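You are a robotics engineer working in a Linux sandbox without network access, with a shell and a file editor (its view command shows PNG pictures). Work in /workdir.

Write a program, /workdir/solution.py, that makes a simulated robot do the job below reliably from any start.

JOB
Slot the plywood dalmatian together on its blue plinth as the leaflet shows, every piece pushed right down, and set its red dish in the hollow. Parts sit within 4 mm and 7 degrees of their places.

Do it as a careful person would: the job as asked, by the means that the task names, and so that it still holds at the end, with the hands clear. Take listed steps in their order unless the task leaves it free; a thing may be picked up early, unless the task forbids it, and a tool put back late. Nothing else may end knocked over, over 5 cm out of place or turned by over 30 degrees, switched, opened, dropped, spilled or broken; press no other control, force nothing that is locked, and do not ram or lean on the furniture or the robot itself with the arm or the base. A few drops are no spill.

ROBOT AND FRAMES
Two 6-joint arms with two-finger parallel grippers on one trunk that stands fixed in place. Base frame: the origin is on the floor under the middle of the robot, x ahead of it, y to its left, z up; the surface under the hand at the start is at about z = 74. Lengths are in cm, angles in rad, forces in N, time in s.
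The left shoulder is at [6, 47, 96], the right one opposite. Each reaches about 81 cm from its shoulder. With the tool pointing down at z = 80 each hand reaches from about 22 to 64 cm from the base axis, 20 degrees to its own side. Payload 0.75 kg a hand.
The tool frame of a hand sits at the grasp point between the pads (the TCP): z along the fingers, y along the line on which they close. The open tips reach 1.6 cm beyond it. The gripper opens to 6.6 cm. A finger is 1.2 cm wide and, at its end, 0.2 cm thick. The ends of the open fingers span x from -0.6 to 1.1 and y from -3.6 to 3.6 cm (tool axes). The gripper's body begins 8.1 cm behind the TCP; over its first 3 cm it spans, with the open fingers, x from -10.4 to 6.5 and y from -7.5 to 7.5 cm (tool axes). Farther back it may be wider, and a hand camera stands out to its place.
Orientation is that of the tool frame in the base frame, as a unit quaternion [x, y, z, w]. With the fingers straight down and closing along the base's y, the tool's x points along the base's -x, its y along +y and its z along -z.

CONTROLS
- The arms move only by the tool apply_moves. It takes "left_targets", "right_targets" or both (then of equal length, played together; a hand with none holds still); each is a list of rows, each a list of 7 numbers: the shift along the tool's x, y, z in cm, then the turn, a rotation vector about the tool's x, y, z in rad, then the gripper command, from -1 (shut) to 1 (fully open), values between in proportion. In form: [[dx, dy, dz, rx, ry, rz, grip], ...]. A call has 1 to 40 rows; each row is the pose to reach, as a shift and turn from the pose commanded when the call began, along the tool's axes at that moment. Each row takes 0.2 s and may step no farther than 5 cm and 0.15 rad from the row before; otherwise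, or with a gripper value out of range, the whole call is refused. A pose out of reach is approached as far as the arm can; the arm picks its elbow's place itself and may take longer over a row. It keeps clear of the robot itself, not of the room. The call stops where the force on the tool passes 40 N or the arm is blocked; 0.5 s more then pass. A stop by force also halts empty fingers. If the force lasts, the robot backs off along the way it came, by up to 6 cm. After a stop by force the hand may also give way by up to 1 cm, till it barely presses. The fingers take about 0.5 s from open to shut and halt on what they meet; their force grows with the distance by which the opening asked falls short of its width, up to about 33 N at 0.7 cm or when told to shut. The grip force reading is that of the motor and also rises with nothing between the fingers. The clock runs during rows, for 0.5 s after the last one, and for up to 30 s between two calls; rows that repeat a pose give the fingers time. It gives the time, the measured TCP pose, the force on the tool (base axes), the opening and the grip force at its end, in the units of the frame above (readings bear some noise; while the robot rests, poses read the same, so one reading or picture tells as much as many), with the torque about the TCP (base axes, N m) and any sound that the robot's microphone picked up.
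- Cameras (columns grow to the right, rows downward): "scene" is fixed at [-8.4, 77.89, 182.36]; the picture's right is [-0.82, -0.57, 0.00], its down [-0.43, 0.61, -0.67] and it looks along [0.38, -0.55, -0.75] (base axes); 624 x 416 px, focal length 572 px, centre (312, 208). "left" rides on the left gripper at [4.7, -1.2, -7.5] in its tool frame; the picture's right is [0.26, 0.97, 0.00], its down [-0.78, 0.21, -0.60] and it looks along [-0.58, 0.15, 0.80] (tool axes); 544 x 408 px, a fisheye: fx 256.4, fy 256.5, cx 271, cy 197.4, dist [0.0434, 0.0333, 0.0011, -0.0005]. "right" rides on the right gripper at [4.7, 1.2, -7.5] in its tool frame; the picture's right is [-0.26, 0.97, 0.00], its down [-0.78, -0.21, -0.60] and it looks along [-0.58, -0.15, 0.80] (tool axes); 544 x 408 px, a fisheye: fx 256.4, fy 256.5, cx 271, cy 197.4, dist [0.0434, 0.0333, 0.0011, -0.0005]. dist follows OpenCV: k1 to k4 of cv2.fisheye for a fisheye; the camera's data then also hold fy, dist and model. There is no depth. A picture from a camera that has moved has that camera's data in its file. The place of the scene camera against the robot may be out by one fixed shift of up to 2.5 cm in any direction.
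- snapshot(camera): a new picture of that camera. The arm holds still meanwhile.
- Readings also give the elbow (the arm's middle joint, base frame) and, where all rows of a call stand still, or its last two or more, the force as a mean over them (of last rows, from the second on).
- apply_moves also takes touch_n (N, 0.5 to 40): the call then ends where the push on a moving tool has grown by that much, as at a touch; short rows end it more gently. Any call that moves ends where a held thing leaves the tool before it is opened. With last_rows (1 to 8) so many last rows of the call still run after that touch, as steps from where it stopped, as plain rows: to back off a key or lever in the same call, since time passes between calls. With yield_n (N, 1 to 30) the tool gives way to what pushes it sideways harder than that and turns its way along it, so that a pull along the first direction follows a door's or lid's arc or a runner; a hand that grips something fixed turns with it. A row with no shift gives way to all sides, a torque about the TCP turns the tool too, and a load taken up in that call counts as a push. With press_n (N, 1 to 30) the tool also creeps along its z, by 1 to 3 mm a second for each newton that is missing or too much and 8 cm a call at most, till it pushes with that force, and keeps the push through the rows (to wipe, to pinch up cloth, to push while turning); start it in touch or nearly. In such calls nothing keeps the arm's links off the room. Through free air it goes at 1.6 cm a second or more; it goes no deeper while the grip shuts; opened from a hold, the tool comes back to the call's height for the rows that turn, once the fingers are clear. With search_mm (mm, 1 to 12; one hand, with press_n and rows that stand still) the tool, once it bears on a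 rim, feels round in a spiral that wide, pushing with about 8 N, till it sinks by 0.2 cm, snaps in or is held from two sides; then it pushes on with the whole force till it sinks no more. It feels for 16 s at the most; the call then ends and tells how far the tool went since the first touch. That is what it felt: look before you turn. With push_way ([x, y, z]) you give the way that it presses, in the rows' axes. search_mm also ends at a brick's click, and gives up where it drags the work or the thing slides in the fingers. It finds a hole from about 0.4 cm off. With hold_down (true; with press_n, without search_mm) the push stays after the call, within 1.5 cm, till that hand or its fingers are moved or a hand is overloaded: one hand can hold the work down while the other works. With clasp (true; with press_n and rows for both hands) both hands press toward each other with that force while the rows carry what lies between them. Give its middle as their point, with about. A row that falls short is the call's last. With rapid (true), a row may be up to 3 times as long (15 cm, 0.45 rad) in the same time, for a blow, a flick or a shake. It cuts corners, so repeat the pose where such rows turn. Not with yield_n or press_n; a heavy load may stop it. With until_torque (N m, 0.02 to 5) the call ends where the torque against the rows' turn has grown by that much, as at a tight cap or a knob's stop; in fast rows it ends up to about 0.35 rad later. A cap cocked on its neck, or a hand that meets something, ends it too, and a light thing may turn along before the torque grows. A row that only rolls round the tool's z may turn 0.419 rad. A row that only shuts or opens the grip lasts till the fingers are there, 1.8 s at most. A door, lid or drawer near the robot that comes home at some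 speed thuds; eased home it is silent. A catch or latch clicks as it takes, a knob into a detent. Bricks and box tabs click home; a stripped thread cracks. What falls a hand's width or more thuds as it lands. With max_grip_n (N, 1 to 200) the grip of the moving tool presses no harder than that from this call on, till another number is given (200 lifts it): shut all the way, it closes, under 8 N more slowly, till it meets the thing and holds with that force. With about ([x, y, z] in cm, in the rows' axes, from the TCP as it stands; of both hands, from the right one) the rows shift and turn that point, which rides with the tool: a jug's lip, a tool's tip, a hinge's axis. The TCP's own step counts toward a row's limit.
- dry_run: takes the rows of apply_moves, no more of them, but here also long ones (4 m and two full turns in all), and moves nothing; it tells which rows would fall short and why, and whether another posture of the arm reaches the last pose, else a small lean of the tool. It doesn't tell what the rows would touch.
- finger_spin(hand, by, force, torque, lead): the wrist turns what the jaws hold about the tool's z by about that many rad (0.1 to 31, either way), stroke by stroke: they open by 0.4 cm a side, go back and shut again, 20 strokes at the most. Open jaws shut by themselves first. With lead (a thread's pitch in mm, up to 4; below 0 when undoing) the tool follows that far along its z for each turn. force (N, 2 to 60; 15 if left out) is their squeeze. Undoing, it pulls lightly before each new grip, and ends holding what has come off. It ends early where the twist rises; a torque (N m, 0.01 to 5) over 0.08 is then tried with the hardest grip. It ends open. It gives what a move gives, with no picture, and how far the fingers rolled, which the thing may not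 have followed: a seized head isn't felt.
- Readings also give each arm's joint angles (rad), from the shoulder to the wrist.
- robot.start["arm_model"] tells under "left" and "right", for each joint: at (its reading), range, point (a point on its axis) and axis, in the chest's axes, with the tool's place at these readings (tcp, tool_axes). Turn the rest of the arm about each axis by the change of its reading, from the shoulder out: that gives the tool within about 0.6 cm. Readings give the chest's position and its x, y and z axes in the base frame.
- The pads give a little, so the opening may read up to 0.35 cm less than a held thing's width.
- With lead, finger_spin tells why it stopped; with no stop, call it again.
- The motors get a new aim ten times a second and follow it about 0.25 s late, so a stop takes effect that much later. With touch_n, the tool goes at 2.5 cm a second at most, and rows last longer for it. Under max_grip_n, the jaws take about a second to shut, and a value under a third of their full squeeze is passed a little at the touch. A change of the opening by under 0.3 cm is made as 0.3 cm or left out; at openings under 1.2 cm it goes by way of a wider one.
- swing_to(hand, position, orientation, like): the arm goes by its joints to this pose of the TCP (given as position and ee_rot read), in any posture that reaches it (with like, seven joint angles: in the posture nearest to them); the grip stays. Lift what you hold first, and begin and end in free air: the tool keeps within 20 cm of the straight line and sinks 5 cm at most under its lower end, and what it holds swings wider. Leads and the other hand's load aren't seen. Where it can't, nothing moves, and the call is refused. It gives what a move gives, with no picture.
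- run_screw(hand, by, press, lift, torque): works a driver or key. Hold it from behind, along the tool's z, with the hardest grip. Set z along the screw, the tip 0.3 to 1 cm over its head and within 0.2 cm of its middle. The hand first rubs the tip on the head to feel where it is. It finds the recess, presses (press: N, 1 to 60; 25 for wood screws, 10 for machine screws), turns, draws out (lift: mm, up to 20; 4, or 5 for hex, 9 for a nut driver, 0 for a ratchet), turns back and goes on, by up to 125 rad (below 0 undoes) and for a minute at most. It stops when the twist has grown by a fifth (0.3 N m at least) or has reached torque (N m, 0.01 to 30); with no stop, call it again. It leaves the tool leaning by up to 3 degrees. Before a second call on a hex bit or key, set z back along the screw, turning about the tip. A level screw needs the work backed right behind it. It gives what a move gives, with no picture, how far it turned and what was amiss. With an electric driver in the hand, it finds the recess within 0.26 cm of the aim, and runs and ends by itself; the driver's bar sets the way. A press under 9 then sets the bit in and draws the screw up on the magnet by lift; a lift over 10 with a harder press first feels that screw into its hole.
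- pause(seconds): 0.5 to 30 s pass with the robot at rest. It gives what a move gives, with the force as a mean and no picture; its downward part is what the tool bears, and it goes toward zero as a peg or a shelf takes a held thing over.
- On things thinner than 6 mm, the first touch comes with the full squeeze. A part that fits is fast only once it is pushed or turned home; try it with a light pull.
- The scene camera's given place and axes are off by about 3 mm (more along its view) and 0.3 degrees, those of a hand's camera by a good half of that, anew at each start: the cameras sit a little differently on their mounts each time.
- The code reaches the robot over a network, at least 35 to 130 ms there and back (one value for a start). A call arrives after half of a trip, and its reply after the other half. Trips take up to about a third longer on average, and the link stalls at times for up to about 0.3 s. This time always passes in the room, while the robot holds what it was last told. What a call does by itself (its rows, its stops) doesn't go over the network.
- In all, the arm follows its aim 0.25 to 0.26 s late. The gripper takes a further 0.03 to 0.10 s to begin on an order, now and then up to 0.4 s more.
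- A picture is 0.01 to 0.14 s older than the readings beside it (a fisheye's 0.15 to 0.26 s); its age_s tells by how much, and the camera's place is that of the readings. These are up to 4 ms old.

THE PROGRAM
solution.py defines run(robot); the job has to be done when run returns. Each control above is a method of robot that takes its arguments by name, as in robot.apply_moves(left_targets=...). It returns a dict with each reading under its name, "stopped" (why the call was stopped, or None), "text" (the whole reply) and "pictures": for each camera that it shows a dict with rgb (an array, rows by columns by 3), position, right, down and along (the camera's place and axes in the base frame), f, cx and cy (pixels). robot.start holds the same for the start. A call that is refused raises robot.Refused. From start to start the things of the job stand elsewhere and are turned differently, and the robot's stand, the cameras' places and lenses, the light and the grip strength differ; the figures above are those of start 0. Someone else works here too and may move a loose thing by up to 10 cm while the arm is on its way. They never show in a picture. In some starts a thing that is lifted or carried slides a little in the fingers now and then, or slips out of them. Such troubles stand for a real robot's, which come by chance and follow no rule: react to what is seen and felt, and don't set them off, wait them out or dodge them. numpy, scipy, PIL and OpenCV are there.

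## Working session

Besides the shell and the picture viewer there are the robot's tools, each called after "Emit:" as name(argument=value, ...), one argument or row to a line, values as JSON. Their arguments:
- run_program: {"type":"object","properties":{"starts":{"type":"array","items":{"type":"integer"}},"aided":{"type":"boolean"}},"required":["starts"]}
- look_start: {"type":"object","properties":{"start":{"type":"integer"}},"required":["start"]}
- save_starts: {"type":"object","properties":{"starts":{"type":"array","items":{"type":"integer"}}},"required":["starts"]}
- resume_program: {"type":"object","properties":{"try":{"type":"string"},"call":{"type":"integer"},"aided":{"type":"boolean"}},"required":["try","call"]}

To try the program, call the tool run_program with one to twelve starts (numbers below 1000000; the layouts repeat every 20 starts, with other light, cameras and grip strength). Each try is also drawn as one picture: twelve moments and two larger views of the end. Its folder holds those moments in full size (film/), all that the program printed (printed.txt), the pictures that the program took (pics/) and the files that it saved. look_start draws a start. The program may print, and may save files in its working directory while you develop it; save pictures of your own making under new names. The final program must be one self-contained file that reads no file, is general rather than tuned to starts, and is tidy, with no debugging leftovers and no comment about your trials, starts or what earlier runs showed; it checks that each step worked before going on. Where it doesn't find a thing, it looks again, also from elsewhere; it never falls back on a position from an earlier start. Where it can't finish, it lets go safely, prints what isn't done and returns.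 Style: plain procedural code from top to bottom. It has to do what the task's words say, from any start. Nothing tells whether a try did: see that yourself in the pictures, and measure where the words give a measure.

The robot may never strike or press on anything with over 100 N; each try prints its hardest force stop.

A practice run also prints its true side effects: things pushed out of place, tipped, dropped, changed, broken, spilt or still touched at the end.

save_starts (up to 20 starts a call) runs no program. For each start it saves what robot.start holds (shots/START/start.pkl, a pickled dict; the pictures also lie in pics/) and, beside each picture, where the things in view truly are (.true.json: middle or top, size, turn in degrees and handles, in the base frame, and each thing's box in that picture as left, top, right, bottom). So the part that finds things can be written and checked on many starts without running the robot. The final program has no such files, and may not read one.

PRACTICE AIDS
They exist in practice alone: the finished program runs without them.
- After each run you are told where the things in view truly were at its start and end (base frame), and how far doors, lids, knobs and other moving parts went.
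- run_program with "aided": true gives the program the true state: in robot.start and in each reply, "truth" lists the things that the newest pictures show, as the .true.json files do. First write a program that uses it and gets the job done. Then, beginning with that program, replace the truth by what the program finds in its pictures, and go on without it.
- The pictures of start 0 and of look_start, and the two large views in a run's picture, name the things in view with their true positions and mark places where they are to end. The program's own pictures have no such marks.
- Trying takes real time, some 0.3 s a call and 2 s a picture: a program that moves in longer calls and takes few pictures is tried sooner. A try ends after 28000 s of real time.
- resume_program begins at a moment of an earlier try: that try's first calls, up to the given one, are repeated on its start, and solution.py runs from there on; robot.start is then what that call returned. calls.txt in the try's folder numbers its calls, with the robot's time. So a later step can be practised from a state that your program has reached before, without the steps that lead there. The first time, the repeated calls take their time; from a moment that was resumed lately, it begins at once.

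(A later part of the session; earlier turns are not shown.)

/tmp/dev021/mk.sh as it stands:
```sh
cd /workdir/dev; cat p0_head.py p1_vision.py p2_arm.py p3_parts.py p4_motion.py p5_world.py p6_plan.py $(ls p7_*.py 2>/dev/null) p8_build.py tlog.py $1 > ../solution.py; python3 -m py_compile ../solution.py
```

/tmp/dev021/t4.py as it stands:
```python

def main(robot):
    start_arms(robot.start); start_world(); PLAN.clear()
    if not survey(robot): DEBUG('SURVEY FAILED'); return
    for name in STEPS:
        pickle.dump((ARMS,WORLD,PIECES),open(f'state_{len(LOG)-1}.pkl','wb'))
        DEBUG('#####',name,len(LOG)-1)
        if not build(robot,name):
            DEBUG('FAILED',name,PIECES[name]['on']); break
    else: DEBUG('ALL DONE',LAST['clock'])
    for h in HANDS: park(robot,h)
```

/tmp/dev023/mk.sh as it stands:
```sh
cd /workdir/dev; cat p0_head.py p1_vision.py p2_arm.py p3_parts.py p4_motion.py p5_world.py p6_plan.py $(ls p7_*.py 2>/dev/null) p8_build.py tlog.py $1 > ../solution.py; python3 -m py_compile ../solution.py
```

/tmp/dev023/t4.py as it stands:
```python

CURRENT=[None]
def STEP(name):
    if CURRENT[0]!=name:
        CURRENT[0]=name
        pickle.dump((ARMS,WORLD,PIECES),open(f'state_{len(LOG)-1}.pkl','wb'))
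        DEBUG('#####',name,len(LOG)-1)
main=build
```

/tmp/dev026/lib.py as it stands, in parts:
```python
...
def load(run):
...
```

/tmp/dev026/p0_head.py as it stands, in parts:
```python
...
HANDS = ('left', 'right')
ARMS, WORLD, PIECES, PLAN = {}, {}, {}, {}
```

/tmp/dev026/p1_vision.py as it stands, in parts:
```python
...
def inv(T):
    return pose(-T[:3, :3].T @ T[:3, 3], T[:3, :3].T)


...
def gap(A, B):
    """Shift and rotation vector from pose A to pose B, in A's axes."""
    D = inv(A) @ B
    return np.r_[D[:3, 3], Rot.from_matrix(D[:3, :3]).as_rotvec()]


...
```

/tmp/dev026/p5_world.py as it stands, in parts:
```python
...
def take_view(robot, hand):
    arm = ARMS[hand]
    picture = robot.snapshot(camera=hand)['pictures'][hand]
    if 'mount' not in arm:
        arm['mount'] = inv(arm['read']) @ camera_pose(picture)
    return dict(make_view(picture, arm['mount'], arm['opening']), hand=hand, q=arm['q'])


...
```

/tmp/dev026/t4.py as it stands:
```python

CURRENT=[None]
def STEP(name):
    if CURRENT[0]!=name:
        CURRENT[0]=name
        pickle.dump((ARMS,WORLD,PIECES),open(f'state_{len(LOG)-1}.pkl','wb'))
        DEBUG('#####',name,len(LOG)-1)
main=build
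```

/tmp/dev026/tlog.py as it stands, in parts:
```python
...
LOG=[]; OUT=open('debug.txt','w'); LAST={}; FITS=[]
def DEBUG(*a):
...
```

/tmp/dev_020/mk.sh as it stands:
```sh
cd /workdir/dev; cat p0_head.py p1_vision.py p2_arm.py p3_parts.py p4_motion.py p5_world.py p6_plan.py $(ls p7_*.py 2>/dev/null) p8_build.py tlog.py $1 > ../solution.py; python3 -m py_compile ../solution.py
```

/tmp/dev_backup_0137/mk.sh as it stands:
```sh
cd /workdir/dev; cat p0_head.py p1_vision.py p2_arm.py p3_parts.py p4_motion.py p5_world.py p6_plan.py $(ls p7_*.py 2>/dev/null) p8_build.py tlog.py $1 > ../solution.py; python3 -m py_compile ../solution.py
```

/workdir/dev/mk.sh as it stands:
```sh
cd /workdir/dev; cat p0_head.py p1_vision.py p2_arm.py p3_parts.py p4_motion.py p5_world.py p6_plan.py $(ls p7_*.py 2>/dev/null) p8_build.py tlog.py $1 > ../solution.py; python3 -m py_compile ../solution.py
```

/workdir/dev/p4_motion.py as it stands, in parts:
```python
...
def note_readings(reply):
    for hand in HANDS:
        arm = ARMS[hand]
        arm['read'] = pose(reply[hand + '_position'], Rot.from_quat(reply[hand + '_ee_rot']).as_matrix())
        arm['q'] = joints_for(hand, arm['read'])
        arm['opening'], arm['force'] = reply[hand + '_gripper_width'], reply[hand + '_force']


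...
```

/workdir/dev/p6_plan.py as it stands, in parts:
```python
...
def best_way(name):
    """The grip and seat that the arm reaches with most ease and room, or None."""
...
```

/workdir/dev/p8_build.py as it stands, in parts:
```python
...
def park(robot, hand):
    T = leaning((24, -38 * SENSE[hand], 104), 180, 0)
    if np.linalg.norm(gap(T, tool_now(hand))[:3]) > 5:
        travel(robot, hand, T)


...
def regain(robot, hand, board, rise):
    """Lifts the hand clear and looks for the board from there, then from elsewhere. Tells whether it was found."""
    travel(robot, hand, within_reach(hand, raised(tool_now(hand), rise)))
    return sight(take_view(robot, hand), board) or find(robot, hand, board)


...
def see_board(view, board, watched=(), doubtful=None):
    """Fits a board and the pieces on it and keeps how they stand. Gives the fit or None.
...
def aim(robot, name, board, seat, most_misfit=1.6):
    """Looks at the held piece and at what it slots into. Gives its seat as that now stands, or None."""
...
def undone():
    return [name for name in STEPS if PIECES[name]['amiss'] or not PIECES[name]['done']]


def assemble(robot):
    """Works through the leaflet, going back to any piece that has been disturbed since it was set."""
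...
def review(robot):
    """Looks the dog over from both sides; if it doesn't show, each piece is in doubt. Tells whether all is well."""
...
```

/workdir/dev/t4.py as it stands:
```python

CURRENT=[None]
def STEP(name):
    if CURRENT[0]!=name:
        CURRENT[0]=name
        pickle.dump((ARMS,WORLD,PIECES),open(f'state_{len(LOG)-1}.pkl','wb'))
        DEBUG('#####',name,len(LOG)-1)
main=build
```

```bash
cd /workdir; ls dev; grep -l "state_" dev/*.py; cat dev/t5.py; head -c 600 runs/026_start18/calls.txt; sed -n '545,552p' runs/026_start18/calls.txt | cut -c1-200; ls runs/026_start18 | head -40
```

```text
base0.py
downs.py
drift.py
ed.py
ev.py
faces.py
feas.py
feas2.py
held.py
jl.py
kin.py
lib.py
mk.sh
names.py
off.py
p0_head.py
p1_vision.py
p2_arm.py
p3_parts.py
p4_motion.py
p5_world.py
p6_plan.py
p7_push.py
p8_build.py
pushes.py
refit.py
refit2.py
replay.py
reshow.py
rows.py
show.py
simpush.py
slides.py
sum.sh
t1.py
t2.py
t3.py
t4.py
t5.py
t6.py
t7.py
t8.py
tbase.py
tlog.py
twist.py
view.py
dev/replay.py
dev/t4.py

def STEP(name): pass
def main(robot):
    start_arms(robot.start); start_world()
    if not survey(robot): return
    rng=np.random.default_rng(int(abs(robot.start['left_position'][0])*1000))
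    piece=PIECES['dish']
    for trial in range(6):
        for _ in range(6):
            if piece['on']=='right': break
            if piece['on']=='plinth':
                inspect(robot,'dish'); pick(robot,'dish')
            else: advance(robot,'dish')
        if piece['on']!='right': DEBUG('NO DISH'); return
        rack=board_pose('right rack')@racked('right rack','dish'); seat=board_pose('plinth')@piece['seat']
        f=rng.uniform(0.15,0.9); T=tool_for('dish','plinth',piece['seat'],rng.uniform(3,7))
        T[:2,3]+=(rack[:2,3]-seat[:2,3])*f
        travel(robot,'right',T)
        set_grip(robot,'right',6.6); robot.pause(seconds=1); ARMS['right']['grip']=0; set_grip(robot,'right',0)
        DEBUG('##### DROPPED',trial,f,len(LOG),TRUTH(robot,['dish']))
        for k in range(14):
            ok=advance(robot,'dish')
            DEBUG('advance',ok,piece['on'],piece['done'],piece['on'] and pose_of('dish')[:3,3],piece['on'] and pose_of('dish')[:2,2],len(LOG),TRUTH(robot,['dish']))
            if not ok or piece['done']: break
        if not piece['done']: DEBUG('GAVE UP'); return
1 5.6 s apply_moves
2 8.2 s apply_moves
3 8.2 s snapshot
4 13.7 s apply_moves
5 13.8 s snapshot
6 17.8 s apply_moves
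7 17.8 s snapshot
8 23.3 s apply_moves
9 23.3 s snapshot
10 28.9 s apply_moves
11 32.7 s apply_moves
12 32.8 s snapshot
13 36.7 s apply_moves
14 36.7 s snapshot
15 42.2 s apply_moves
16 42.2 s snapshot
17 47.4 s apply_moves
18 47.5 s snapshot
19 68.2 s apply_moves
20 75.5 s apply_moves
21 75.5 s snapshot
22 82.5 s apply_moves
23 85.3 s apply_moves
24 87.9 s apply_moves
25 89.2 s apply_moves
26 90.6 s apply_moves
27 92.0 s apply_moves
28 93.4 s apply_moves
29 94.8 s apply_moves
3545 1050.5 s snapshot
546 1053.6 s apply_moves
547 1053.6 s snapshot
548 1056.8 s apply_moves
549 1056.8 s snapshot
550 1058.9 s apply_moves
551 1060.2 s apply_moves
552 1060.3 s snapshot
calls.txt
debug.txt
film
film.png
fits.pkl
log.pkl
pics
printed.txt
solution.py
state_123.pkl
state_148.pkl
state_174.pkl
state_18.pkl
state_209.pkl
state_249.pkl
state_280.pkl
state_316.pkl
state_348.pkl
state_377.pkl
state_404.pkl
state_437.pkl
state_464.pkl
state_489.pkl
state_508.pkl
```

```bash
cd /workdir; cat > dev/t9.py <<'EOF'

def STEP(name): DEBUG('#####',name,len(LOG)-1)
def main(robot):
    D='/workdir/runs/026_start18/'
    a,w,p=pickle.load(open(D+'state_508.pkl','rb')); ARMS.update(a); WORLD.update(w); PIECES.update(p)
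    L=pickle.load(open(D+'log.pkl','rb')); F=pickle.load(open(D+'fits.pkl','rb'))
    i=[k for k in (533,546) if abs(L[k][1]['left_position'][2]-robot.start['left_position'][2])<0.1][0]
    way=best_way('ears'); f=[f for f in F if f['i']==528][0]
    held=inv(f['camera']@inv(f['mount']))@f['bodies'][f['wanted'][0]][1]
    PIECES['ears'].update(grip=way['grip'],seat=way['seat'],on='left',pose=held,grasped=held,misses=1)
    note_readings(robot.start); LAST.update(robot.start)
    for h in HANDS: ARMS[h]['command']=L[i+1][2][h]
    ARMS['left']['grip']=0; WORLD['hand']='left'
    DEBUG('resume',i,gap(inv(held),way['grip']))
    for _ in range(2): see_board(take_view(robot,'left'),'plinth')
    if i==533:
        DEBUG('aim',aim(robot,'ears','plinth',way['seat'],0.95)); regain(robot,'left','plinth',7)
    assemble(robot); review(robot)
    for hand in HANDS: park(robot,hand)
    DEBUG('DONE',undone())
EOF
sh dev/mk.sh t9.py
```

```text
(no output)
```

Emit:
resume_program(
  try="026_start18",
  call=546,
  aided=true,
)

```text
start 18: the program ran to its end; ended at 1182 s after 65 calls; force stops 0; side effects: none; picture: runs/027_start18/film.png
truly, at the start (base frame, cm): blue dog plinth middle [37.4, 9.4, 75.4], turned -91.0 degrees; hind legs middle [47.3, 48.7, 80.7], turned -89.0 degrees; front legs middle [47.5, 40.5, 80.7], turned -89.0 degrees; rump middle [47.6, 33.3, 77.9], turned -89.0 degrees; large rib middle [39.8, 48.5, 78.2], turned -89.0 degrees; small rib middle [40.0, 40.5, 77.4], turned -89.0 degrees; large rib middle [40.1, 33.3, 78.2], turned -89.0 degrees; black ears middle [32.3, 48.5, 77.3], turned -89.0 degrees; large rib middle [32.5, 40.2, 78.2], turned -89.0 degrees; small rib middle [32.6, 33.0, 77.4], turned -89.0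 degrees; backbone middle [47.7, -19.5, 78.4], turned -84.0 degrees; dog head middle [39.6, -14.1, 78.5], turned -84.0 degrees; dog tail middle [40.4, -22.5, 78.5], turned -84.0 degrees; red collar middle [41.0, -28.7, 77.7], turned -84.0 degrees; plywood bone middle [32.1, -14.8, 76.7], turned -84.0 degrees; toy dog dish middle [34.1, -25.9, 76.4], turned -84.0 degrees
truly, at the end (base frame, cm): blue dog plinth middle [33.4, -0.9, 75.4], turned 5.0 degrees; hind legs middle [40.2, -0.4, 81.1], turned 95.0 degrees; front legs middle [27.0, -1.5, 81.1], turned 95.0 degrees; rump middle [42.4, -0.3, 85.3], turned -86.0 degrees; large rib middle [29.2, -1.3, 84.8], turned 94.0 degrees; small rib middle [35.8, -0.8, 85.2], turned 94.0 degrees; large rib middle [31.4, -1.1, 84.8], turned 95.0 degrees; black ears middle [24.2, -1.6, 94.2], turned -85.0 degrees; large rib middle [33.6, -0.9, 84.8], turned 94.0 degrees; small rib middle [38.0, -0.6, 85.2], turned 94.0 degrees; backbone middle [33.0, -1.0, 86.0], turned 4.0 degrees; dog head middle [22.7, -1.8, 92.5], turned 5.0 degrees; dog tail middle [42.8, -0.2, 89.1], turned 4.0 degrees; red collar middle [24.6, -1.6, 89.1], turned -85.0 degrees; plywood bone middle [20.5, -2.0, 93.5], turned -85.0 degrees; toy dog dish middle [22.5, -5.1, 77.4], turned 112.0 degrees
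```

```bash
cd /workdir; grep -v "refit" runs/027_start18/debug.txt | cut -c1-170 | head -70; sh dev/mk.sh t4.py
```

```text
resume 546 [ 0.04 -0.17 -0.08  0.03 -0.06  0.09]
##### ears 2
  held #5 [12/46] 0 0.28 False
  dog #5 [1536/1625] [[0.07 0.05 0.01]] [[-0.46  0.33  3.79]] [0.97]
  held #7 [22/22] -39.84 0.82 [ -1.49   2.03   0.01   0.    -0.02 -41.93]
  CANNOT SET #7
PUT BACK ears
  held #13 [17/22] 0 0.79 [ -1.49   2.03   0.     0.01  -0.02 -41.94]
  dog #13 [76/76] [] [[-0.31 -0.18  3.35]] []
  held #15 [16/22] 0 0.74 [ -1.49   2.03   0.     0.    -0.02 -41.94]
  dog #15 [48/48] [] [[-0.21 -0.28  1.53]] []
settled 1.55 [[-0.01 -0.07  1.61]] 17
down 0.77 [[-0.18 -0.05  0.75]] [1.5, -0.9, 1.9]
down 0.00 [[-0.17  0.04  0.22]] [-3.5, 2.3, 14.5]
press [[-0.22  0.06  0.02]] [-2.7, 1.5, 23.0]
  held #20 [11/16] 0 0.73 [ -1.47   2.01   0.    -0.01  -0.02 -41.85]
  dog #20 [44/44] [] [[-0.19  0.02  0.03]] []
relaxed [[-0.01  0.08  0.46]] [0.6, 2.6, -4.9]
##### ears 24
===== ears (25, 23.4, array([-1.79,  3.79,  0.  ])) 1095.80 25
rack #26 [315/340] 0.81 False
at grip [0.15 0.17 0.05 0.11 0.86 0.28]
opening 0.34
  held #31 [38/43] 0 0.87 [-0.02 -0.01 -0.01 -0.05 -0.08 -0.09]
##### ears 31
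  held #35 [40/42] 0 0.96 [-0.04 -0.03 -0.01 -0.   -0.08 -0.22]
  dog #35 [1541/1641] [[ 0.04 -0.03  0.02]] [[-0.01  0.27  4.35]] [0.94]
  held #37 [39/41] 0 0.95 [-0.04 -0.03 -0.02  0.08 -0.07 -0.27]
  dog #37 [1558/1651] [[ 0.05 -0.04  0.02]] [[0.23 0.04 2.96]] [0.96]
settled 3.08 [[ 0.07 -0.02  3.1 ]] 39
down 2.48 [[ 0.02 -0.    2.31]] [0.7, -1.6, 1.6]
down 1.88 [[-0.03  0.03  1.9 ]] [0.5, -0.5, 2.4]
  held #41 [34/38] 0 0.88 [-0.02 -0.03 -0.02  0.16 -0.05 -0.24]
  dog #41 [1607/1703] [[ 0.08  0.02 -0.  ]] [[ 0.04 -0.01  1.93]] [0.92]
settled 1.88 [[-0.04 -0.04  1.93]] 42
down 1.25 [[-0.04 -0.    1.45]] [0.7, -0.8, 2.0]
down 0.63 [[-0.12  0.06  0.58]] [0.9, -1.4, 2.0]
down 0.00 [[-0.15 -0.02 -0.08]] [0.5, -2.7, 2.0]
press [[-0.17 -0.12 -0.1 ]] [-2.7, 0.7, 2.2]
  held #46 [18/22] 0 0.80 [-0.02 -0.03 -0.02  0.2  -0.05 -0.24]
  dog #46 [1595/1690] [[ 0.02 -0.03  0.  ]] [[ 0.01 -0.06 -0.07]] [0.88]
relaxed [[-0.14  0.22  0.04]] [-2.1, 4.8, -0.7]
##### ears 53
placed #54 [1624/1731] 0.97 [-0.06 -0.01 -0.03 -0.23 -0.23  0.23]
##### review 54
review [1114/1205] {'hind legs': (0.91, 0.0), 'front legs': (0.94, 0.0), 'rump': (0.0, 0.1), 'large rib a': (0.9, 0.1), 'small rib a': (0.95, 0.1), 'large rib b': (0.96, 
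review [1040/1157] {'hind legs': (0.94, 0.0), 'front legs': (0.96, 0.0), 'rump': (0.94, 0.1), 'large rib a': (0.82, 0.1), 'small rib a': (0.95, 0.1), 'large rib b': (0.72
review [1093/1193] {'hind legs': (0.79, 0.0), 'front legs': (0.92, 0.0), 'rump': (0.0, 0.1), 'large rib a': (0.93, 0.1), 'small rib a': (0.97, 0.1), 'large rib b': (0.95,
review [937/1009] {'hind legs': (0.96, 0.0), 'front legs': (0.0, 0.0), 'rump': (0.93, 0.1), 'large rib a': (0.69, 0.1), 'small rib a': (0.92, 0.1), 'large rib b': (0.81, 
DONE []
```

Emit:
run_program(
  starts=[100,101,102,103,104,106,107,108,109,110,112,118],
  aided=true,
)

```text
start 100: the program ran to its end; ended at 1133 s after 611 calls; force stops 0; side effects: none; picture: runs/028_start100/film.png
truly, at the start (base frame, cm): blue dog plinth middle [44.3, 3.8, 75.4], turned -140.0 degrees; hind legs middle [51.8, 43.7, 80.7], turned -90.0 degrees; front legs middle [51.8, 35.5, 80.7], turned -90.0 degrees; rump middle [51.8, 28.3, 77.9], turned -90.0 degrees; large rib middle [44.3, 43.6, 78.2], turned -90.0 degrees; small rib middle [44.3, 35.7, 77.4], turned -90.0 degrees; large rib middle [44.3, 28.4, 78.2], turned -90.0 degrees; black ears middle [36.8, 43.7, 77.3], turned -90.0 degrees; large rib middle [36.8, 35.4, 78.2], turned -90.0 degrees; small rib middle [36.8, 28.3, 77.4], turned -90.0 degrees; backbone middle [52.9, -26.5, 78.4], turned -92.0 degrees; dog head middle [45.6, -20.0, 78.5], turned -92.0 degrees; dog tail middle [45.3, -28.4, 78.5], turned -92.0 degrees; red collar middle [45.0, -34.6, 77.7], turned -92.0 degrees; plywood bone middle [38.1, -19.6, 76.7], turned -92.0 degrees; toy dog dish middle [38.6, -30.9, 76.4], turned -92.0 degrees
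truly, at the end (base frame, cm): blue dog plinth middle [29.4, 8.4, 75.4], turned 86.0 degrees; hind legs middle [29.8, 15.2, 81.1], turned -4.0 degrees; front legs middle [28.9, 2.1, 81.1], turned 176.0 degrees; rump middle [29.9, 17.4, 85.3], turned -4.0 degrees; large rib middle [29.1, 4.2, 84.8], turned 177.0 degrees; small rib middle [29.5, 10.8, 85.2], turned 176.0 degrees; large rib middle [29.2, 6.4, 84.8], turned 176.0 degrees; black ears middle [28.8, -0.7, 94.2], turned 176.0 degrees; large rib middle [29.3, 8.6, 84.8], turned 176.0 degrees; small rib middle [29.6, 13.0, 85.2], turned 176.0 degrees; backbone middle [29.3, 8.0, 86.0], turned 86.0 degrees; dog head middle [28.6, -2.2, 92.5], turned 86.0 degrees; dog tail middle [29.9, 17.9, 89.1], turned 86.0 degrees; red collar middle [28.8, -0.3, 89.1], turned 176.0 degrees; plywood bone middle [28.5, -4.4, 93.5], turned 176.0 degrees; toy dog dish middle [31.8, -3.0, 77.4], turned -32.0 degrees
The dog is built and its dish is set.

start 101: the program ran to its end; ended at 1115 s after 565 calls; force stops 0; side effects: none; picture: runs/028_start101/film.png
truly, at the start (base frame, cm): blue dog plinth middle [38.1, 12.3, 75.4], turned -87.0 degrees; hind legs middle [46.8, 48.7, 80.7], turned -90.0 degrees; front legs middle [46.8, 40.5, 80.7], turned -90.0 degrees; rump middle [46.8, 33.3, 77.9], turned -90.0 degrees; large rib middle [39.3, 48.7, 78.2], turned -90.0 degrees; small rib middle [39.3, 40.7, 77.4], turned -90.0 degrees; large rib middle [39.3, 33.5, 78.2], turned -90.0 degrees; black ears middle [31.8, 48.7, 77.3], turned -90.0 degrees; large rib middle [31.8, 40.5, 78.2], turned -90.0 degrees; small rib middle [31.8, 33.3, 77.4], turned -90.0 degrees; backbone middle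 [50.4, -19.3, 78.4], turned -90.0 degrees; dog head middle [42.9, -13.1, 78.5], turned -90.0 degrees; dog tail middle [42.9, -21.5, 78.5], turned -90.0 degrees; red collar middle [42.9, -27.8, 77.7], turned -90.0 degrees; plywood bone middle [35.4, -13.1, 76.7], turned -90.0 degrees; toy dog dish middle [36.3, -24.3, 76.4], turned -90.0 degrees
truly, at the end (base frame, cm): blue dog plinth middle [32.3, 0.7, 75.4], turned 8.0 degrees; hind legs middle [39.1, 1.7, 81.1], turned -82.0 degrees; front legs middle [26.0, -0.2, 81.1], turned 99.0 degrees; rump middle [41.3, 2.1, 85.3], turned 98.0 degrees; large rib middle [28.2, 0.1, 84.8], turned 97.0 degrees; small rib middle [34.7, 1.1, 85.2], turned 98.0 degrees; large rib middle [30.4, 0.4, 84.8], turned 97.0 degrees; black ears middle [23.3, -0.6, 94.2], turned -82.0 degrees; large rib middle [32.6, 0.8, 84.8], turned 99.0 degrees; small rib middle [36.9, 1.4, 85.2], turned -82.0 degrees; backbone middle [32.0, 0.7, 86.0], turned 8.0 degrees; dog head middle [21.8, -0.9, 92.5], turned 9.0 degrees; dog tail middle [41.8, 2.1, 89.1], turned 8.0 degrees; red collar middle [23.7, -0.5, 89.1], turned -81.0 degrees; plywood bone middle [19.6, -1.2, 93.5], turned -81.0 degrees; toy dog dish middle [21.8, -4.2, 77.4], turned 110.0 degrees
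The dog is built and its dish is set.

start 102: the program ran to its end; ended at 1047 s after 556 calls; force stops 1, the hardest at 40 N; side effects: none; picture: runs/028_start102/film.png
truly, at the start (base frame, cm): blue dog plinth middle [49.5, 0.3, 75.4], turned -98.0 degrees; hind legs middle [56.8, 38.7, 80.7], turned -90.0 degrees; front legs middle [56.8, 30.5, 80.7], turned -90.0 degrees; rump middle [56.8, 23.3, 77.9], turned -90.0 degrees; large rib middle [49.3, 38.6, 78.2], turned -90.0 degrees; small rib middle [49.3, 30.7, 77.4], turned -90.0 degrees; large rib middle [49.3, 23.4, 78.2], turned -90.0 degrees; black ears middle [41.8, 38.7, 77.3], turned -90.0 degrees; large rib middle [41.8, 30.4, 78.2], turned -90.0 degrees; small rib middle [41.8, 23.3, 77.4], turned -90.0 degrees; backbone middle [57.7, -30.4, 78.4], turned -89.0 degrees; dog head middle [50.1, -24.3, 78.5], turned -89.0 degrees; dog tail middle [50.3, -32.7, 78.5], turned -89.0 degrees; red collar middle [50.4, -39.0, 77.7], turned -89.0 degrees; plywood bone middle [42.6, -24.5, 76.7], turned -89.0 degrees; toy dog dish middle [43.7, -35.7, 76.4], turned -89.0 degrees
truly, at the end (base frame, cm): blue dog plinth middle [43.9, -8.7, 75.4], turned -3.0 degrees; hind legs middle [50.7, -9.0, 81.1], turned -93.0 degrees; front legs middle [37.5, -8.3, 81.1], turned -93.0 degrees; rump middle [52.9, -9.1, 85.3], turned -93.0 degrees; large rib middle [39.7, -8.4, 84.8], turned 88.0 degrees; small rib middle [46.3, -8.8, 85.2], turned -93.0 degrees; large rib middle [41.9, -8.5, 84.8], turned -93.0 degrees; black ears middle [34.8, -8.1, 94.2], turned 87.0 degrees; large rib middle [44.1, -8.7, 84.8], turned 87.0 degrees; small rib middle [48.5, -8.9, 85.2], turned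 87.0 degrees; backbone middle [43.5, -8.6, 86.0], turned -3.0 degrees; dog head middle [33.3, -8.1, 92.5], turned -3.0 degrees; dog tail middle [53.4, -9.1, 89.1], turned -4.0 degrees; red collar middle [35.1, -8.2, 89.1], turned -93.0 degrees; plywood bone middle [31.0, -7.9, 93.5], turned -93.0 degrees; toy dog dish middle [32.6, -11.4, 77.4], turned -57.0 degrees
The dog is built and its dish is set.

start 103: the program ran to its end; ended at 964 s after 505 calls; force stops 0; side effects: none; picture: runs/028_start103/film.png
truly, at the start (base frame, cm): blue dog plinth middle [41.6, 0.6, 75.4], turned 2.0 degrees; hind legs middle [46.8, 38.7, 80.7], turned -90.0 degrees; front legs middle [46.8, 30.5, 80.7], turned -90.0 degrees; rump middle [46.8, 23.3, 77.9], turned -90.0 degrees; large rib middle [39.3, 38.7, 78.2], turned -90.0 degrees; small rib middle [39.3, 30.7, 77.4], turned -90.0 degrees; large rib middle [39.3, 23.5, 78.2], turned -90.0 degrees; black ears middle [31.8, 38.7, 77.3], turned -90.0 degrees; large rib middle [31.8, 30.5, 78.2], turned -90.0 degrees; small rib middle [31.8, 23.3, 77.4], turned -90.0 degrees; backbone middle [47.2, -29.6, 78.4], turned -94.0 degrees; dog head middle [40.2, -22.9, 78.5], turned -94.0 degrees; dog tail middle [39.6, -31.2, 78.5], turned -94.0 degrees; red collar middle [39.1, -37.5, 77.7], turned -94.0 degrees; plywood bone middle [32.8, -22.3, 76.7], turned -94.0 degrees; toy dog dish middle [32.8, -33.5, 76.4], turned -94.0 degrees
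truly, at the end (base frame, cm): blue dog plinth middle [34.1, 0.0, 75.4], turned 33.0 degrees; hind legs middle [39.8, 3.7, 81.1], turned 123.0 degrees; front legs middle [28.7, -3.4, 81.1], turned -57.0 degrees; rump middle [41.7, 4.9, 85.3], turned -57.0 degrees; large rib middle [30.6, -2.3, 84.8], turned 123.0 degrees; small rib middle [36.1, 1.3, 85.2], turned 123.0 degrees; large rib middle [32.4, -1.1, 84.8], turned -56.0 degrees; black ears middle [26.4, -4.9, 94.2], turned 123.0 degrees; large rib middle [34.3, 0.1, 84.8], turned -56.0 degrees; small rib middle [38.0, 2.5, 85.2], turned 123.0 degrees; backbone middle [33.8, -0.2, 86.0], turned 33.0 degrees; dog head middle [25.1, -5.7, 92.5], turned 32.0 degrees; dog tail middle [42.1, 5.2, 89.1], turned 34.0 degrees; red collar middle [26.7, -4.7, 89.1], turned -57.0 degrees; plywood bone middle [23.2, -6.9, 93.5], turned -58.0 degrees; toy dog dish middle [26.5, -8.9, 77.4], turned -105.0 degrees
The dog is built and its dish is set.

start 104: the program ran to its end; ended at 1029 s after 530 calls; force stops 0; side effects: none; picture: runs/028_start104/film.png
truly, at the start (base frame, cm): blue dog plinth middle [47.6, 11.5, 75.4], turned -98.0 degrees; hind legs middle [51.8, 48.7, 80.7], turned -90.0 degrees; front legs middle [51.8, 40.5, 80.7], turned -90.0 degrees; rump middle [51.8, 33.3, 77.9], turned -90.0 degrees; large rib middle [44.3, 48.6, 78.2], turned -90.0 degrees; small rib middle [44.3, 40.7, 77.4], turned -90.0 degrees; large rib middle [44.3, 33.4, 78.2], turned -90.0 degrees; black ears middle [36.8, 48.7, 77.3], turned -90.0 degrees; large rib middle [36.8, 40.4, 78.2], turned -90.0 degrees; small rib middle [36.8, 33.3, 77.4], turned -90.0 degrees; backbone middle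 [55.1, -20.2, 78.4], turned -83.0 degrees; dog head middle [46.9, -14.9, 78.5], turned -83.0 degrees; dog tail middle [47.9, -23.3, 78.5], turned -83.0 degrees; red collar middle [48.6, -29.5, 77.7], turned -83.0 degrees; plywood bone middle [39.5, -15.8, 76.7], turned -83.0 degrees; toy dog dish middle [41.7, -26.8, 76.4], turned -83.0 degrees
truly, at the end (base frame, cm): blue dog plinth middle [37.7, -2.1, 75.4], turned 9.0 degrees; hind legs middle [44.4, -1.0, 81.1], turned 99.0 degrees; front legs middle [31.4, -3.1, 81.1], turned -81.0 degrees; rump middle [46.6, -0.7, 85.3], turned 99.0 degrees; large rib middle [33.5, -2.8, 84.8], turned 99.0 degrees; small rib middle [40.1, -1.7, 85.2], turned 99.0 degrees; large rib middle [35.7, -2.4, 84.8], turned 99.0 degrees; black ears middle [28.7, -3.6, 94.2], turned 99.0 degrees; large rib middle [37.9, -2.0, 84.8], turned 99.0 degrees; small rib middle [42.2, -1.4, 85.2], turned 99.0 degrees; backbone middle [37.3, -2.2, 86.0], turned 9.0 degrees; dog head middle [27.2, -3.8, 92.5], turned 9.0 degrees; dog tail middle [47.1, -0.6, 89.1], turned 10.0 degrees; red collar middle [29.0, -3.5, 89.2], turned -81.0 degrees; plywood bone middle [24.9, -4.2, 93.5], turned -80.0 degrees; toy dog dish middle [27.2, -7.1, 77.4], turned 24.0 degrees
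The dog is built and its dish is set.

start 106: the program ran to its end; ended at 1024 s after 531 calls; force stops 0; side effects: none; picture: runs/028_start106/film.png
truly, at the start (base frame, cm): blue dog plinth middle [42.3, 2.1, 75.4], turned -161.0 degrees; hind legs middle [51.8, 43.7, 80.7], turned -90.0 degrees; front legs middle [51.8, 35.5, 80.7], turned -90.0 degrees; rump middle [51.8, 28.3, 77.9], turned -90.0 degrees; large rib middle [44.3, 43.6, 78.2], turned -90.0 degrees; small rib middle [44.3, 35.7, 77.4], turned -90.0 degrees; large rib middle [44.3, 28.4, 78.2], turned -90.0 degrees; black ears middle [36.8, 43.7, 77.3], turned -90.0 degrees; large rib middle [36.8, 35.4, 78.2], turned -90.0 degrees; small rib middle [36.8, 28.3, 77.4], turned -90.0 degrees; backbone middle [54.0, -25.8, 78.4], turned -90.0 degrees; dog head middle [46.6, -19.6, 78.5], turned -90.0 degrees; dog tail middle [46.5, -28.0, 78.5], turned -90.0 degrees; red collar middle [46.5, -34.3, 77.7], turned -90.0 degrees; plywood bone middle [39.1, -19.6, 76.7], turned -90.0 degrees; toy dog dish middle [39.9, -30.8, 76.4], turned -90.0 degrees
truly, at the end (base frame, cm): blue dog plinth middle [29.6, 8.6, 75.4], turned 89.0 degrees; hind legs middle [29.7, 15.4, 81.1], turned -1.0 degrees; front legs middle [29.5, 2.2, 81.1], turned 179.0 degrees; rump middle [29.7, 17.6, 85.3], turned -1.0 degrees; large rib middle [29.5, 4.4, 84.8], turned 180.0 degrees; small rib middle [29.6, 11.0, 85.2], turned 179.0 degrees; large rib middle [29.6, 6.6, 84.8], turned 179.0 degrees; black ears middle [30.0, -0.5, 94.2], turned 179.0 degrees; large rib middle [29.6, 8.8, 84.8], turned 179.0 degrees; small rib middle [29.7, 13.2, 85.2], turned 180.0 degrees; backbone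 middle [29.6, 8.2, 86.0], turned 89.0 degrees; dog head middle [29.8, -2.1, 92.5], turned 89.0 degrees; red collar middle [29.6, -0.2, 89.2], turned 179.0 degrees; plywood bone middle [29.9, -4.3, 93.5], turned 179.0 degrees; toy dog dish middle [32.6, -2.8, 77.4], turned -24.0 degrees; rib holder middle [43.1, 36.5, 75.2], turned -90.0 degrees
The dog is built and its dish is set.

start 107: the program ran to its end; ended at 992 s after 336 calls; force stops 2, the hardest at 45 N; side effects: none; picture: runs/028_start107/film.png
truly, at the start (base frame, cm): blue dog plinth middle [44.4, 4.7, 75.4], turned -22.0 degrees; hind legs middle [51.8, 43.7, 80.7], turned -90.0 degrees; front legs middle [51.8, 35.5, 80.7], turned -90.0 degrees; rump middle [51.8, 28.3, 77.9], turned -90.0 degrees; large rib middle [44.3, 43.6, 78.2], turned -90.0 degrees; small rib middle [44.3, 35.7, 77.4], turned -90.0 degrees; large rib middle [44.3, 28.4, 78.2], turned -90.0 degrees; black ears middle [36.8, 43.7, 77.3], turned -90.0 degrees; large rib middle [36.8, 35.4, 78.2], turned -90.0 degrees; small rib middle [36.8, 28.3, 77.4], turned -90.0 degrees; backbone middle [53.7, -30.8, 78.4], turned -109.0 degrees; dog head middle [48.6, -22.5, 78.5], turned -109.0 degrees; dog tail middle [45.9, -30.5, 78.5], turned -109.0 degrees; red collar middle [43.9, -36.4, 77.7], turned -109.0 degrees; plywood bone middle [41.5, -20.2, 76.7], turned -109.0 degrees; toy dog dish middle [38.7, -31.1, 76.4], turned -109.0 degrees
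truly, at the end (base frame, cm): blue dog plinth middle [36.8, -3.9, 75.4], turned 26.0 degrees; hind legs middle [51.8, 43.7, 80.7], turned -90.0 degrees; front legs middle [51.8, 35.5, 80.7], turned -90.0 degrees; rump middle [51.8, 28.3, 77.9], turned -90.0 degrees; large rib middle [44.3, 43.6, 78.2], turned -90.0 degrees; small rib middle [44.3, 35.7, 77.4], turned -90.0 degrees; large rib middle [44.3, 28.4, 78.2], turned -90.0 degrees; black ears middle [36.8, 43.7, 77.3], turned -90.0 degrees; large rib middle [36.8, 35.4, 78.2], turned -90.0 degrees; small rib middle [36.8, 28.3, 77.4], turned -90.0 degrees; backbone middle [53.7, -30.8, 78.4], turned -109.0 degrees; dog head middle [48.6, -22.6, 78.5], turned -109.0 degrees; dog tail middle [45.9, -30.5, 78.5], turned -109.0 degrees; red collar middle [43.9, -36.4, 77.7], turned -109.0 degrees; plywood bone middle [41.5, -20.2, 76.7], turned -109.0 degrees; toy dog dish middle [33.8, -21.8, 76.2], turned 7.0 degrees
Not done: dish, front legs, hind legs, backbone, large rib a, large rib b, large rib c, small rib a, small rib b, collar, rump, tail, head, bone, ears

start 108: the program ran to its end; ended at 1012 s after 553 calls; force stops 0; side effects: none; picture: runs/028_start108/film.png
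truly, at the start (base frame, cm): blue dog plinth middle [39.1, 9.7, 75.4], turned 81.0 degrees; hind legs middle [46.8, 48.7, 80.7], turned -90.0 degrees; front legs middle [46.8, 40.5, 80.7], turned -90.0 degrees; rump middle [46.8, 33.3, 77.9], turned -90.0 degrees; large rib middle [39.3, 48.6, 78.2], turned -90.0 degrees; small rib middle [39.3, 40.7, 77.4], turned -90.0 degrees; large rib middle [39.3, 33.4, 78.2], turned -90.0 degrees; black ears middle [31.8, 48.7, 77.3], turned -90.0 degrees; large rib middle [31.8, 40.4, 78.2], turned -90.0 degrees; small rib middle [31.8, 33.3, 77.4], turned -90.0 degrees; backbone middle [49.8, -22.0, 78.4], turned -95.0 degrees; dog head middle [42.8, -15.2, 78.5], turned -95.0 degrees; dog tail middle [42.1, -23.6, 78.5], turned -95.0 degrees; red collar middle [41.6, -29.8, 77.7], turned -95.0 degrees; plywood bone middle [35.3, -14.6, 76.7], turned -95.0 degrees; toy dog dish middle [35.3, -25.9, 76.4], turned -95.0 degrees
truly, at the end (base frame, cm): blue dog plinth middle [27.4, 2.4, 75.4], turned 73.0 degrees; hind legs middle [29.3, 8.9, 81.1], turned 164.0 degrees; front legs middle [25.5, -3.7, 81.1], turned 163.0 degrees; rump middle [29.9, 11.1, 85.3], turned -17.0 degrees; large rib middle [26.1, -1.6, 84.8], turned 163.0 degrees; small rib middle [28.0, 4.7, 85.2], turned 164.0 degrees; large rib middle [26.8, 0.5, 84.8], turned 164.0 degrees; black ears middle [25.2, -6.4, 94.2], turned 165.0 degrees; large rib middle [27.4, 2.6, 84.8], turned 164.0 degrees; small rib middle [28.7, 6.9, 85.2], turned 164.0 degrees; backbone middle [27.2, 2.0, 86.0], turned 73.0 degrees; dog head middle [24.6, -7.9, 92.5], turned 74.0 degrees; dog tail middle [30.0, 11.6, 89.1], turned 72.0 degrees; red collar middle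 [25.0, -6.0, 89.2], turned 164.0 degrees; plywood bone middle [24.1, -10.1, 93.5], turned 164.0 degrees; toy dog dish middle [27.3, -9.2, 77.4], turned -124.0 degrees
The dog is built and its dish is set.

start 109: the program ran to its end; ended at 1004 s after 520 calls; force stops 0; side effects: none; picture: runs/028_start109/film.png
truly, at the start (base frame, cm): blue dog plinth middle [35.9, 9.0, 75.4], turned -79.0 degrees; hind legs middle [46.8, 48.7, 80.7], turned -90.0 degrees; front legs middle [46.8, 40.5, 80.7], turned -90.0 degrees; rump middle [46.8, 33.3, 77.9], turned -90.0 degrees; large rib middle [39.3, 48.7, 78.2], turned -90.0 degrees; small rib middle [39.3, 40.7, 77.4], turned -90.0 degrees; large rib middle [39.3, 33.5, 78.2], turned -90.0 degrees; black ears middle [31.8, 48.7, 77.3], turned -90.0 degrees; large rib middle [31.8, 40.5, 78.2], turned -90.0 degrees; small rib middle [31.8, 33.3, 77.4], turned -90.0 degrees; backbone middle [49.2, -22.4, 78.4], turned -96.0 degrees; dog head middle [42.4, -15.5, 78.5], turned -96.0 degrees; dog tail middle [41.5, -23.8, 78.5], turned -96.0 degrees; red collar middle [40.9, -30.0, 77.7], turned -96.0 degrees; plywood bone middle [34.9, -14.7, 76.7], turned -96.0 degrees; toy dog dish middle [34.7, -26.0, 76.4], turned -96.0 degrees
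truly, at the end (base frame, cm): blue dog plinth middle [32.9, -1.6, 75.4], turned -2.0 degrees; hind legs middle [39.7, -2.0, 81.1], turned 88.0 degrees; front legs middle [26.5, -1.3, 81.1], turned 88.0 degrees; rump middle [41.9, -2.1, 85.3], turned 87.0 degrees; large rib middle [28.7, -1.4, 84.8], turned 87.0 degrees; small rib middle [35.3, -1.8, 85.2], turned -93.0 degrees; large rib middle [30.9, -1.5, 84.8], turned 87.0 degrees; black ears middle [23.8, -1.2, 94.2], turned 88.0 degrees; large rib middle [33.1, -1.7, 84.8], turned -93.0 degrees; small rib middle [37.5, -1.9, 85.2], turned -93.0 degrees; backbone middle [32.5, -1.6, 86.0], turned -3.0 degrees; dog head middle [22.3, -1.1, 92.5], turned -3.0 degrees; dog tail middle [42.3, -2.1, 89.1], turned -3.0 degrees; red collar middle [24.2, -1.2, 89.2], turned -93.0 degrees; plywood bone middle [20.1, -1.0, 93.5], turned -93.0 degrees; toy dog dish middle [21.6, -4.4, 77.4], turned -110.0 degrees
The dog is built and its dish is set.

start 110: the program ran to its end; ended at 988 s after 519 calls; force stops 0; side effects: none; picture: runs/028_start110/film.png
truly, at the start (base frame, cm): blue dog plinth middle [43.4, 5.7, 75.4], turned -15.0 degrees; hind legs middle [51.8, 48.7, 80.7], turned -90.0 degrees; front legs middle [51.8, 40.5, 80.7], turned -90.0 degrees; rump middle [51.8, 33.3, 77.9], turned -90.0 degrees; large rib middle [44.3, 48.6, 78.2], turned -90.0 degrees; small rib middle [44.3, 40.7, 77.4], turned -90.0 degrees; large rib middle [44.3, 33.4, 78.2], turned -90.0 degrees; black ears middle [36.8, 48.7, 77.3], turned -90.0 degrees; large rib middle [36.8, 40.4, 78.2], turned -90.0 degrees; small rib middle [36.8, 33.3, 77.4], turned -90.0 degrees; backbone middle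 [51.8, -19.5, 78.4], turned -90.0 degrees; dog head middle [44.3, -13.3, 78.5], turned -90.0 degrees; dog tail middle [44.3, -21.7, 78.5], turned -90.0 degrees; red collar middle [44.3, -27.9, 77.7], turned -90.0 degrees; plywood bone middle [36.8, -13.3, 76.7], turned -90.0 degrees; toy dog dish middle [37.7, -24.5, 76.4], turned -90.0 degrees
truly, at the end (base frame, cm): blue dog plinth middle [36.5, 0.2, 75.4], turned 11.0 degrees; hind legs middle [43.2, 1.5, 81.1], turned -79.0 degrees; front legs middle [30.2, -1.0, 81.1], turned -79.0 degrees; rump middle [45.3, 1.9, 85.3], turned 101.0 degrees; large rib middle [32.3, -0.6, 84.8], turned 101.0 degrees; small rib middle [38.8, 0.7, 85.2], turned 99.0 degrees; large rib middle [34.5, -0.2, 84.8], turned 102.0 degrees; black ears middle [27.5, -1.5, 94.2], turned 101.0 degrees; large rib middle [36.7, 0.3, 84.8], turned -79.0 degrees; small rib middle [41.0, 1.1, 85.2], turned 98.0 degrees; backbone middle [36.1, 0.2, 86.0], turned 11.0 degrees; dog head middle [26.0, -1.7, 92.5], turned 11.0 degrees; dog tail middle [45.8, 2.0, 89.1], turned 12.0 degrees; red collar middle [27.9, -1.4, 89.2], turned -79.0 degrees; plywood bone middle [23.8, -2.1, 93.5], turned -79.0 degrees; toy dog dish middle [26.1, -5.1, 77.4], turned 58.0 degrees
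The dog is built and its dish is set.

start 112: the program ran to its end; ended at 1432 s after 716 calls; force stops 0; side effects: none; picture: runs/028_start112/film.png
truly, at the start (base frame, cm): blue dog plinth middle [52.7, 3.1, 75.4], turned -148.0 degrees; hind legs middle [61.8, 43.7, 80.7], turned -90.0 degrees; front legs middle [61.8, 35.5, 80.7], turned -90.0 degrees; rump middle [61.8, 28.3, 77.9], turned -90.0 degrees; large rib middle [54.3, 43.6, 78.2], turned -90.0 degrees; small rib middle [54.3, 35.7, 77.4], turned -90.0 degrees; large rib middle [54.3, 28.4, 78.2], turned -90.0 degrees; black ears middle [46.8, 43.7, 77.3], turned -90.0 degrees; large rib middle [46.8, 35.4, 78.2], turned -90.0 degrees; small rib middle [46.8, 28.3, 77.4], turned -90.0 degrees; backbone middle [64.6, -25.0, 78.4], turned -92.0 degrees; dog head middle [57.3, -18.6, 78.5], turned -92.0 degrees; dog tail middle [57.0, -26.9, 78.5], turned -92.0 degrees; red collar middle [56.7, -33.2, 77.7], turned -92.0 degrees; plywood bone middle [49.8, -18.3, 76.7], turned -92.0 degrees; toy dog dish middle [50.3, -29.5, 76.4], turned -92.0 degrees
truly, at the end (base frame, cm): blue dog plinth middle [39.4, -9.1, 75.4], turned -92.0 degrees; hind legs middle [39.1, -15.9, 81.1], turned -2.0 degrees; front legs middle [39.7, -2.7, 81.1], turned -3.0 degrees; rump middle [38.9, -18.1, 85.3], turned -3.0 degrees; large rib middle [39.6, -4.9, 84.8], turned -3.0 degrees; small rib middle [39.3, -11.5, 85.2], turned -3.0 degrees; large rib middle [39.5, -7.1, 84.8], turned -3.0 degrees; black ears middle [39.9, 0.0, 94.2], turned -2.0 degrees; large rib middle [39.4, -9.3, 84.8], turned 177.0 degrees; small rib middle [39.2, -13.7, 85.2], turned 177.0 degrees;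 backbone middle [39.4, -8.7, 86.0], turned -93.0 degrees; dog head middle [40.0, 1.5, 92.5], turned -93.0 degrees; dog tail middle [38.9, -18.6, 89.1], turned -93.0 degrees; red collar middle [39.8, -0.4, 89.1], turned 177.0 degrees; plywood bone middle [40.2, 3.8, 93.5], turned 177.0 degrees; toy dog dish middle [36.6, 2.2, 77.4], turned -40.0 degrees
The dog is built and its dish is set.

start 118: the program ran to its end; ended at 1374 s after 605 calls; force stops 0; side effects: none; picture: runs/028_start118/film.png
truly, at the start (base frame, cm): blue dog plinth middle [37.4, 9.4, 75.4], turned -91.0 degrees; hind legs middle [47.3, 48.7, 80.7], turned -89.0 degrees; front legs middle [47.5, 40.5, 80.7], turned -89.0 degrees; rump middle [47.6, 33.3, 77.9], turned -89.0 degrees; large rib middle [39.8, 48.5, 78.2], turned -89.0 degrees; small rib middle [40.0, 40.5, 77.4], turned -89.0 degrees; large rib middle [40.1, 33.3, 78.2], turned -89.0 degrees; black ears middle [32.3, 48.5, 77.3], turned -89.0 degrees; large rib middle [32.5, 40.2, 78.2], turned -89.0 degrees; small rib middle [32.6, 33.0, 77.4], turned -89.0 degrees; backbone middle [47.7, -19.5, 78.4], turned -84.0 degrees; dog head middle [39.6, -14.1, 78.5], turned -84.0 degrees; dog tail middle [40.4, -22.5, 78.5], turned -84.0 degrees; red collar middle [41.0, -28.7, 77.7], turned -84.0 degrees; plywood bone middle [32.1, -14.8, 76.7], turned -84.0 degrees; toy dog dish middle [34.1, -25.9, 76.4], turned -84.0 degrees
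truly, at the end (base frame, cm): blue dog plinth middle [34.2, -0.4, 75.4], turned 4.0 degrees; hind legs middle [41.0, 0.0, 81.1], turned 94.0 degrees; front legs middle [27.8, -0.8, 81.1], turned 93.0 degrees; rump middle [43.2, 0.2, 85.3], turned -87.0 degrees; large rib middle [30.0, -0.6, 84.8], turned 95.0 degrees; small rib middle [36.6, -0.2, 85.2], turned -88.0 degrees; large rib middle [32.2, -0.5, 84.8], turned 94.0 degrees; black ears middle [32.2, 48.5, 77.3], turned -89.0 degrees; large rib middle [34.4, -0.3, 84.8], turned 94.0 degrees; small rib middle [38.8, -0.1, 85.2], turned 93.0 degrees; backbone middle [33.8, -0.4, 86.0], turned 3.0 degrees; dog head middle [39.4, -14.3, 78.5], turned -84.0 degrees; dog tail middle [40.1, -20.7, 78.2], turned -83.0 degrees; red collar middle [25.4, -0.9, 89.1], turned -86.0 degrees; plywood bone middle [31.9, -15.0, 76.7], turned -84.0 degrees; toy dog dish middle [23.3, -4.4, 77.4], turned 141.0 degrees
Not done: tail, head, bone, ears
```

```bash
cd /workdir; grep -v "refit\|shove\|dish?" runs/028_start107/debug.txt | cut -c1-200 | sed -n '/=====/,$p' | head -50
```

```text
===== dish (20, 24.6, array([ 0.02, -0.14,  2.05])) 181.30 75
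rack #77 [549/633] 0.94 False
at grip [-0.02  0.14 -0.07 -0.06 -0.25  0.01]
opening 4.23
  held #82 [116/143] 0.08 0.73 [ 0.    0.02  0.06  2.94  0.11 -0.14]
NOTE 83 stopped in row 21 (right hand): the held thing left the tool; the commanded pose is now the measured one ['stopped in row 21 (right hand): the held thing left the tool; the commanded pose is n
PUT BACK dish
LOST dish 84 [ 32.17 -17.74  83.46]
  AMISS dish #85 0.03 159.96
placed #85 [169/352] 0.03 [-0.03  0.    0.   -0.09 -0.43  0.  ]
  AMISS dish #87 0.04 154.20
placed #87 [159/365] 0.04 [-0.01 -0.   -0.01  0.02 -0.21 -0.  ]
  AMISS dish #89 0.02 146.80
placed #89 [205/391] 0.02 [-0.01  0.    0.01 -0.04 -0.19  0.  ]
  AMISS dish #91 0.03 159.36
placed #91 [173/361] 0.03 [-0.01  0.   -0.01 -0.05 -0.11 -0.  ]
===== dish (20, 18.2, array([-0.07,  0.12,  2.05])) 238.50 97
NOTE 103 stopped in row 5 (right hand): the force on the tool passed its limit at 45 N (the readings are from after the stop); the commanded pose is now the measured one ['stopped in row 5 (right hand
at grip [-0.14  0.16 -0.78 -0.94 -0.53 -0.04]
NO GRASP 6.54
===== dish (20, 18.6, array([-0.07,  0.12,  2.05])) 257.40 106
NOTE 110 stopped in row 1 (right hand): the force on the tool passed its limit at 41 N (the readings are from after the stop); the commanded pose is now the measured one ['stopped in row 1 (right hand
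at grip [-0.13  0.36 -0.77 -1.41 -0.14  0.55]
NO GRASP 6.46
===== dish (20, 18.6, array([-0.07,  0.12,  2.05])) 268.90 114
at grip [ 0.08 -0.19  0.13  0.81  0.09 -0.55]
opening 4.17
  held #122 [114/147] 0 0.78 [ 0.02 -0.    0.02 -0.5   0.01 -0.09]
NOTE 123 stopped in row 7 (right hand): the held thing left the tool; the commanded pose is now the measured one ['stopped in row 7 (right hand): the held thing left the tool; the commanded pose is no
PUT BACK dish
LOST dish 124 [ 33.88 -21.43  86.41]
  AMISS dish #125 0.03 159.60
placed #125 [146/330] 0.03 [ 0.02  0.    0.01 -0.02  0.43 -0.  ]
  AMISS dish #127 0.03 158.80
placed #127 [178/375] 0.03 [-0.01  0.01 -0.01 -0.14 -0.14 -0.  ]
  AMISS dish #129 0.02 142.40
placed #129 [197/390] 0.02 [ 0.02  0.01  0.01 -0.11  0.31 -0.  ]
  AMISS dish #131 0.02 159.60
placed #131 [172/356] 0.02 [ 0.    0.    0.   -0.   -0.02 -0.  ]
===== dish (20, 17.7, array([-0.13, -0.05,  2.05])) 376.50 154
  AMISS dish #165 0.01 159.96
placed #165 [160/352] 0.01 [ 0.01  0.    0.02 -0.11  0.22  0.  ]
  AMISS dish #167 0.03 155.20
placed #167 [151/360] 0.03 [ 0.   -0.01  0.01  0.06  0.08  0.  ]
  AMISS dish #169 0.03 154.80
placed #169 [205/404] 0.03 [ 0.    0.   -0.01 -0.12 -0.02  0.  ]
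  AMISS dish #171 0.02 159.96
placed #171 [169/357] 0.02 [-0.01  0.02  0.01 -0.22 -0.07 -0.  ]
===== dish (20, 20.8, array([-0.11,  0.09,  2.05])) 503.50 194
  AMISS dish #205 0.02 160.80
```

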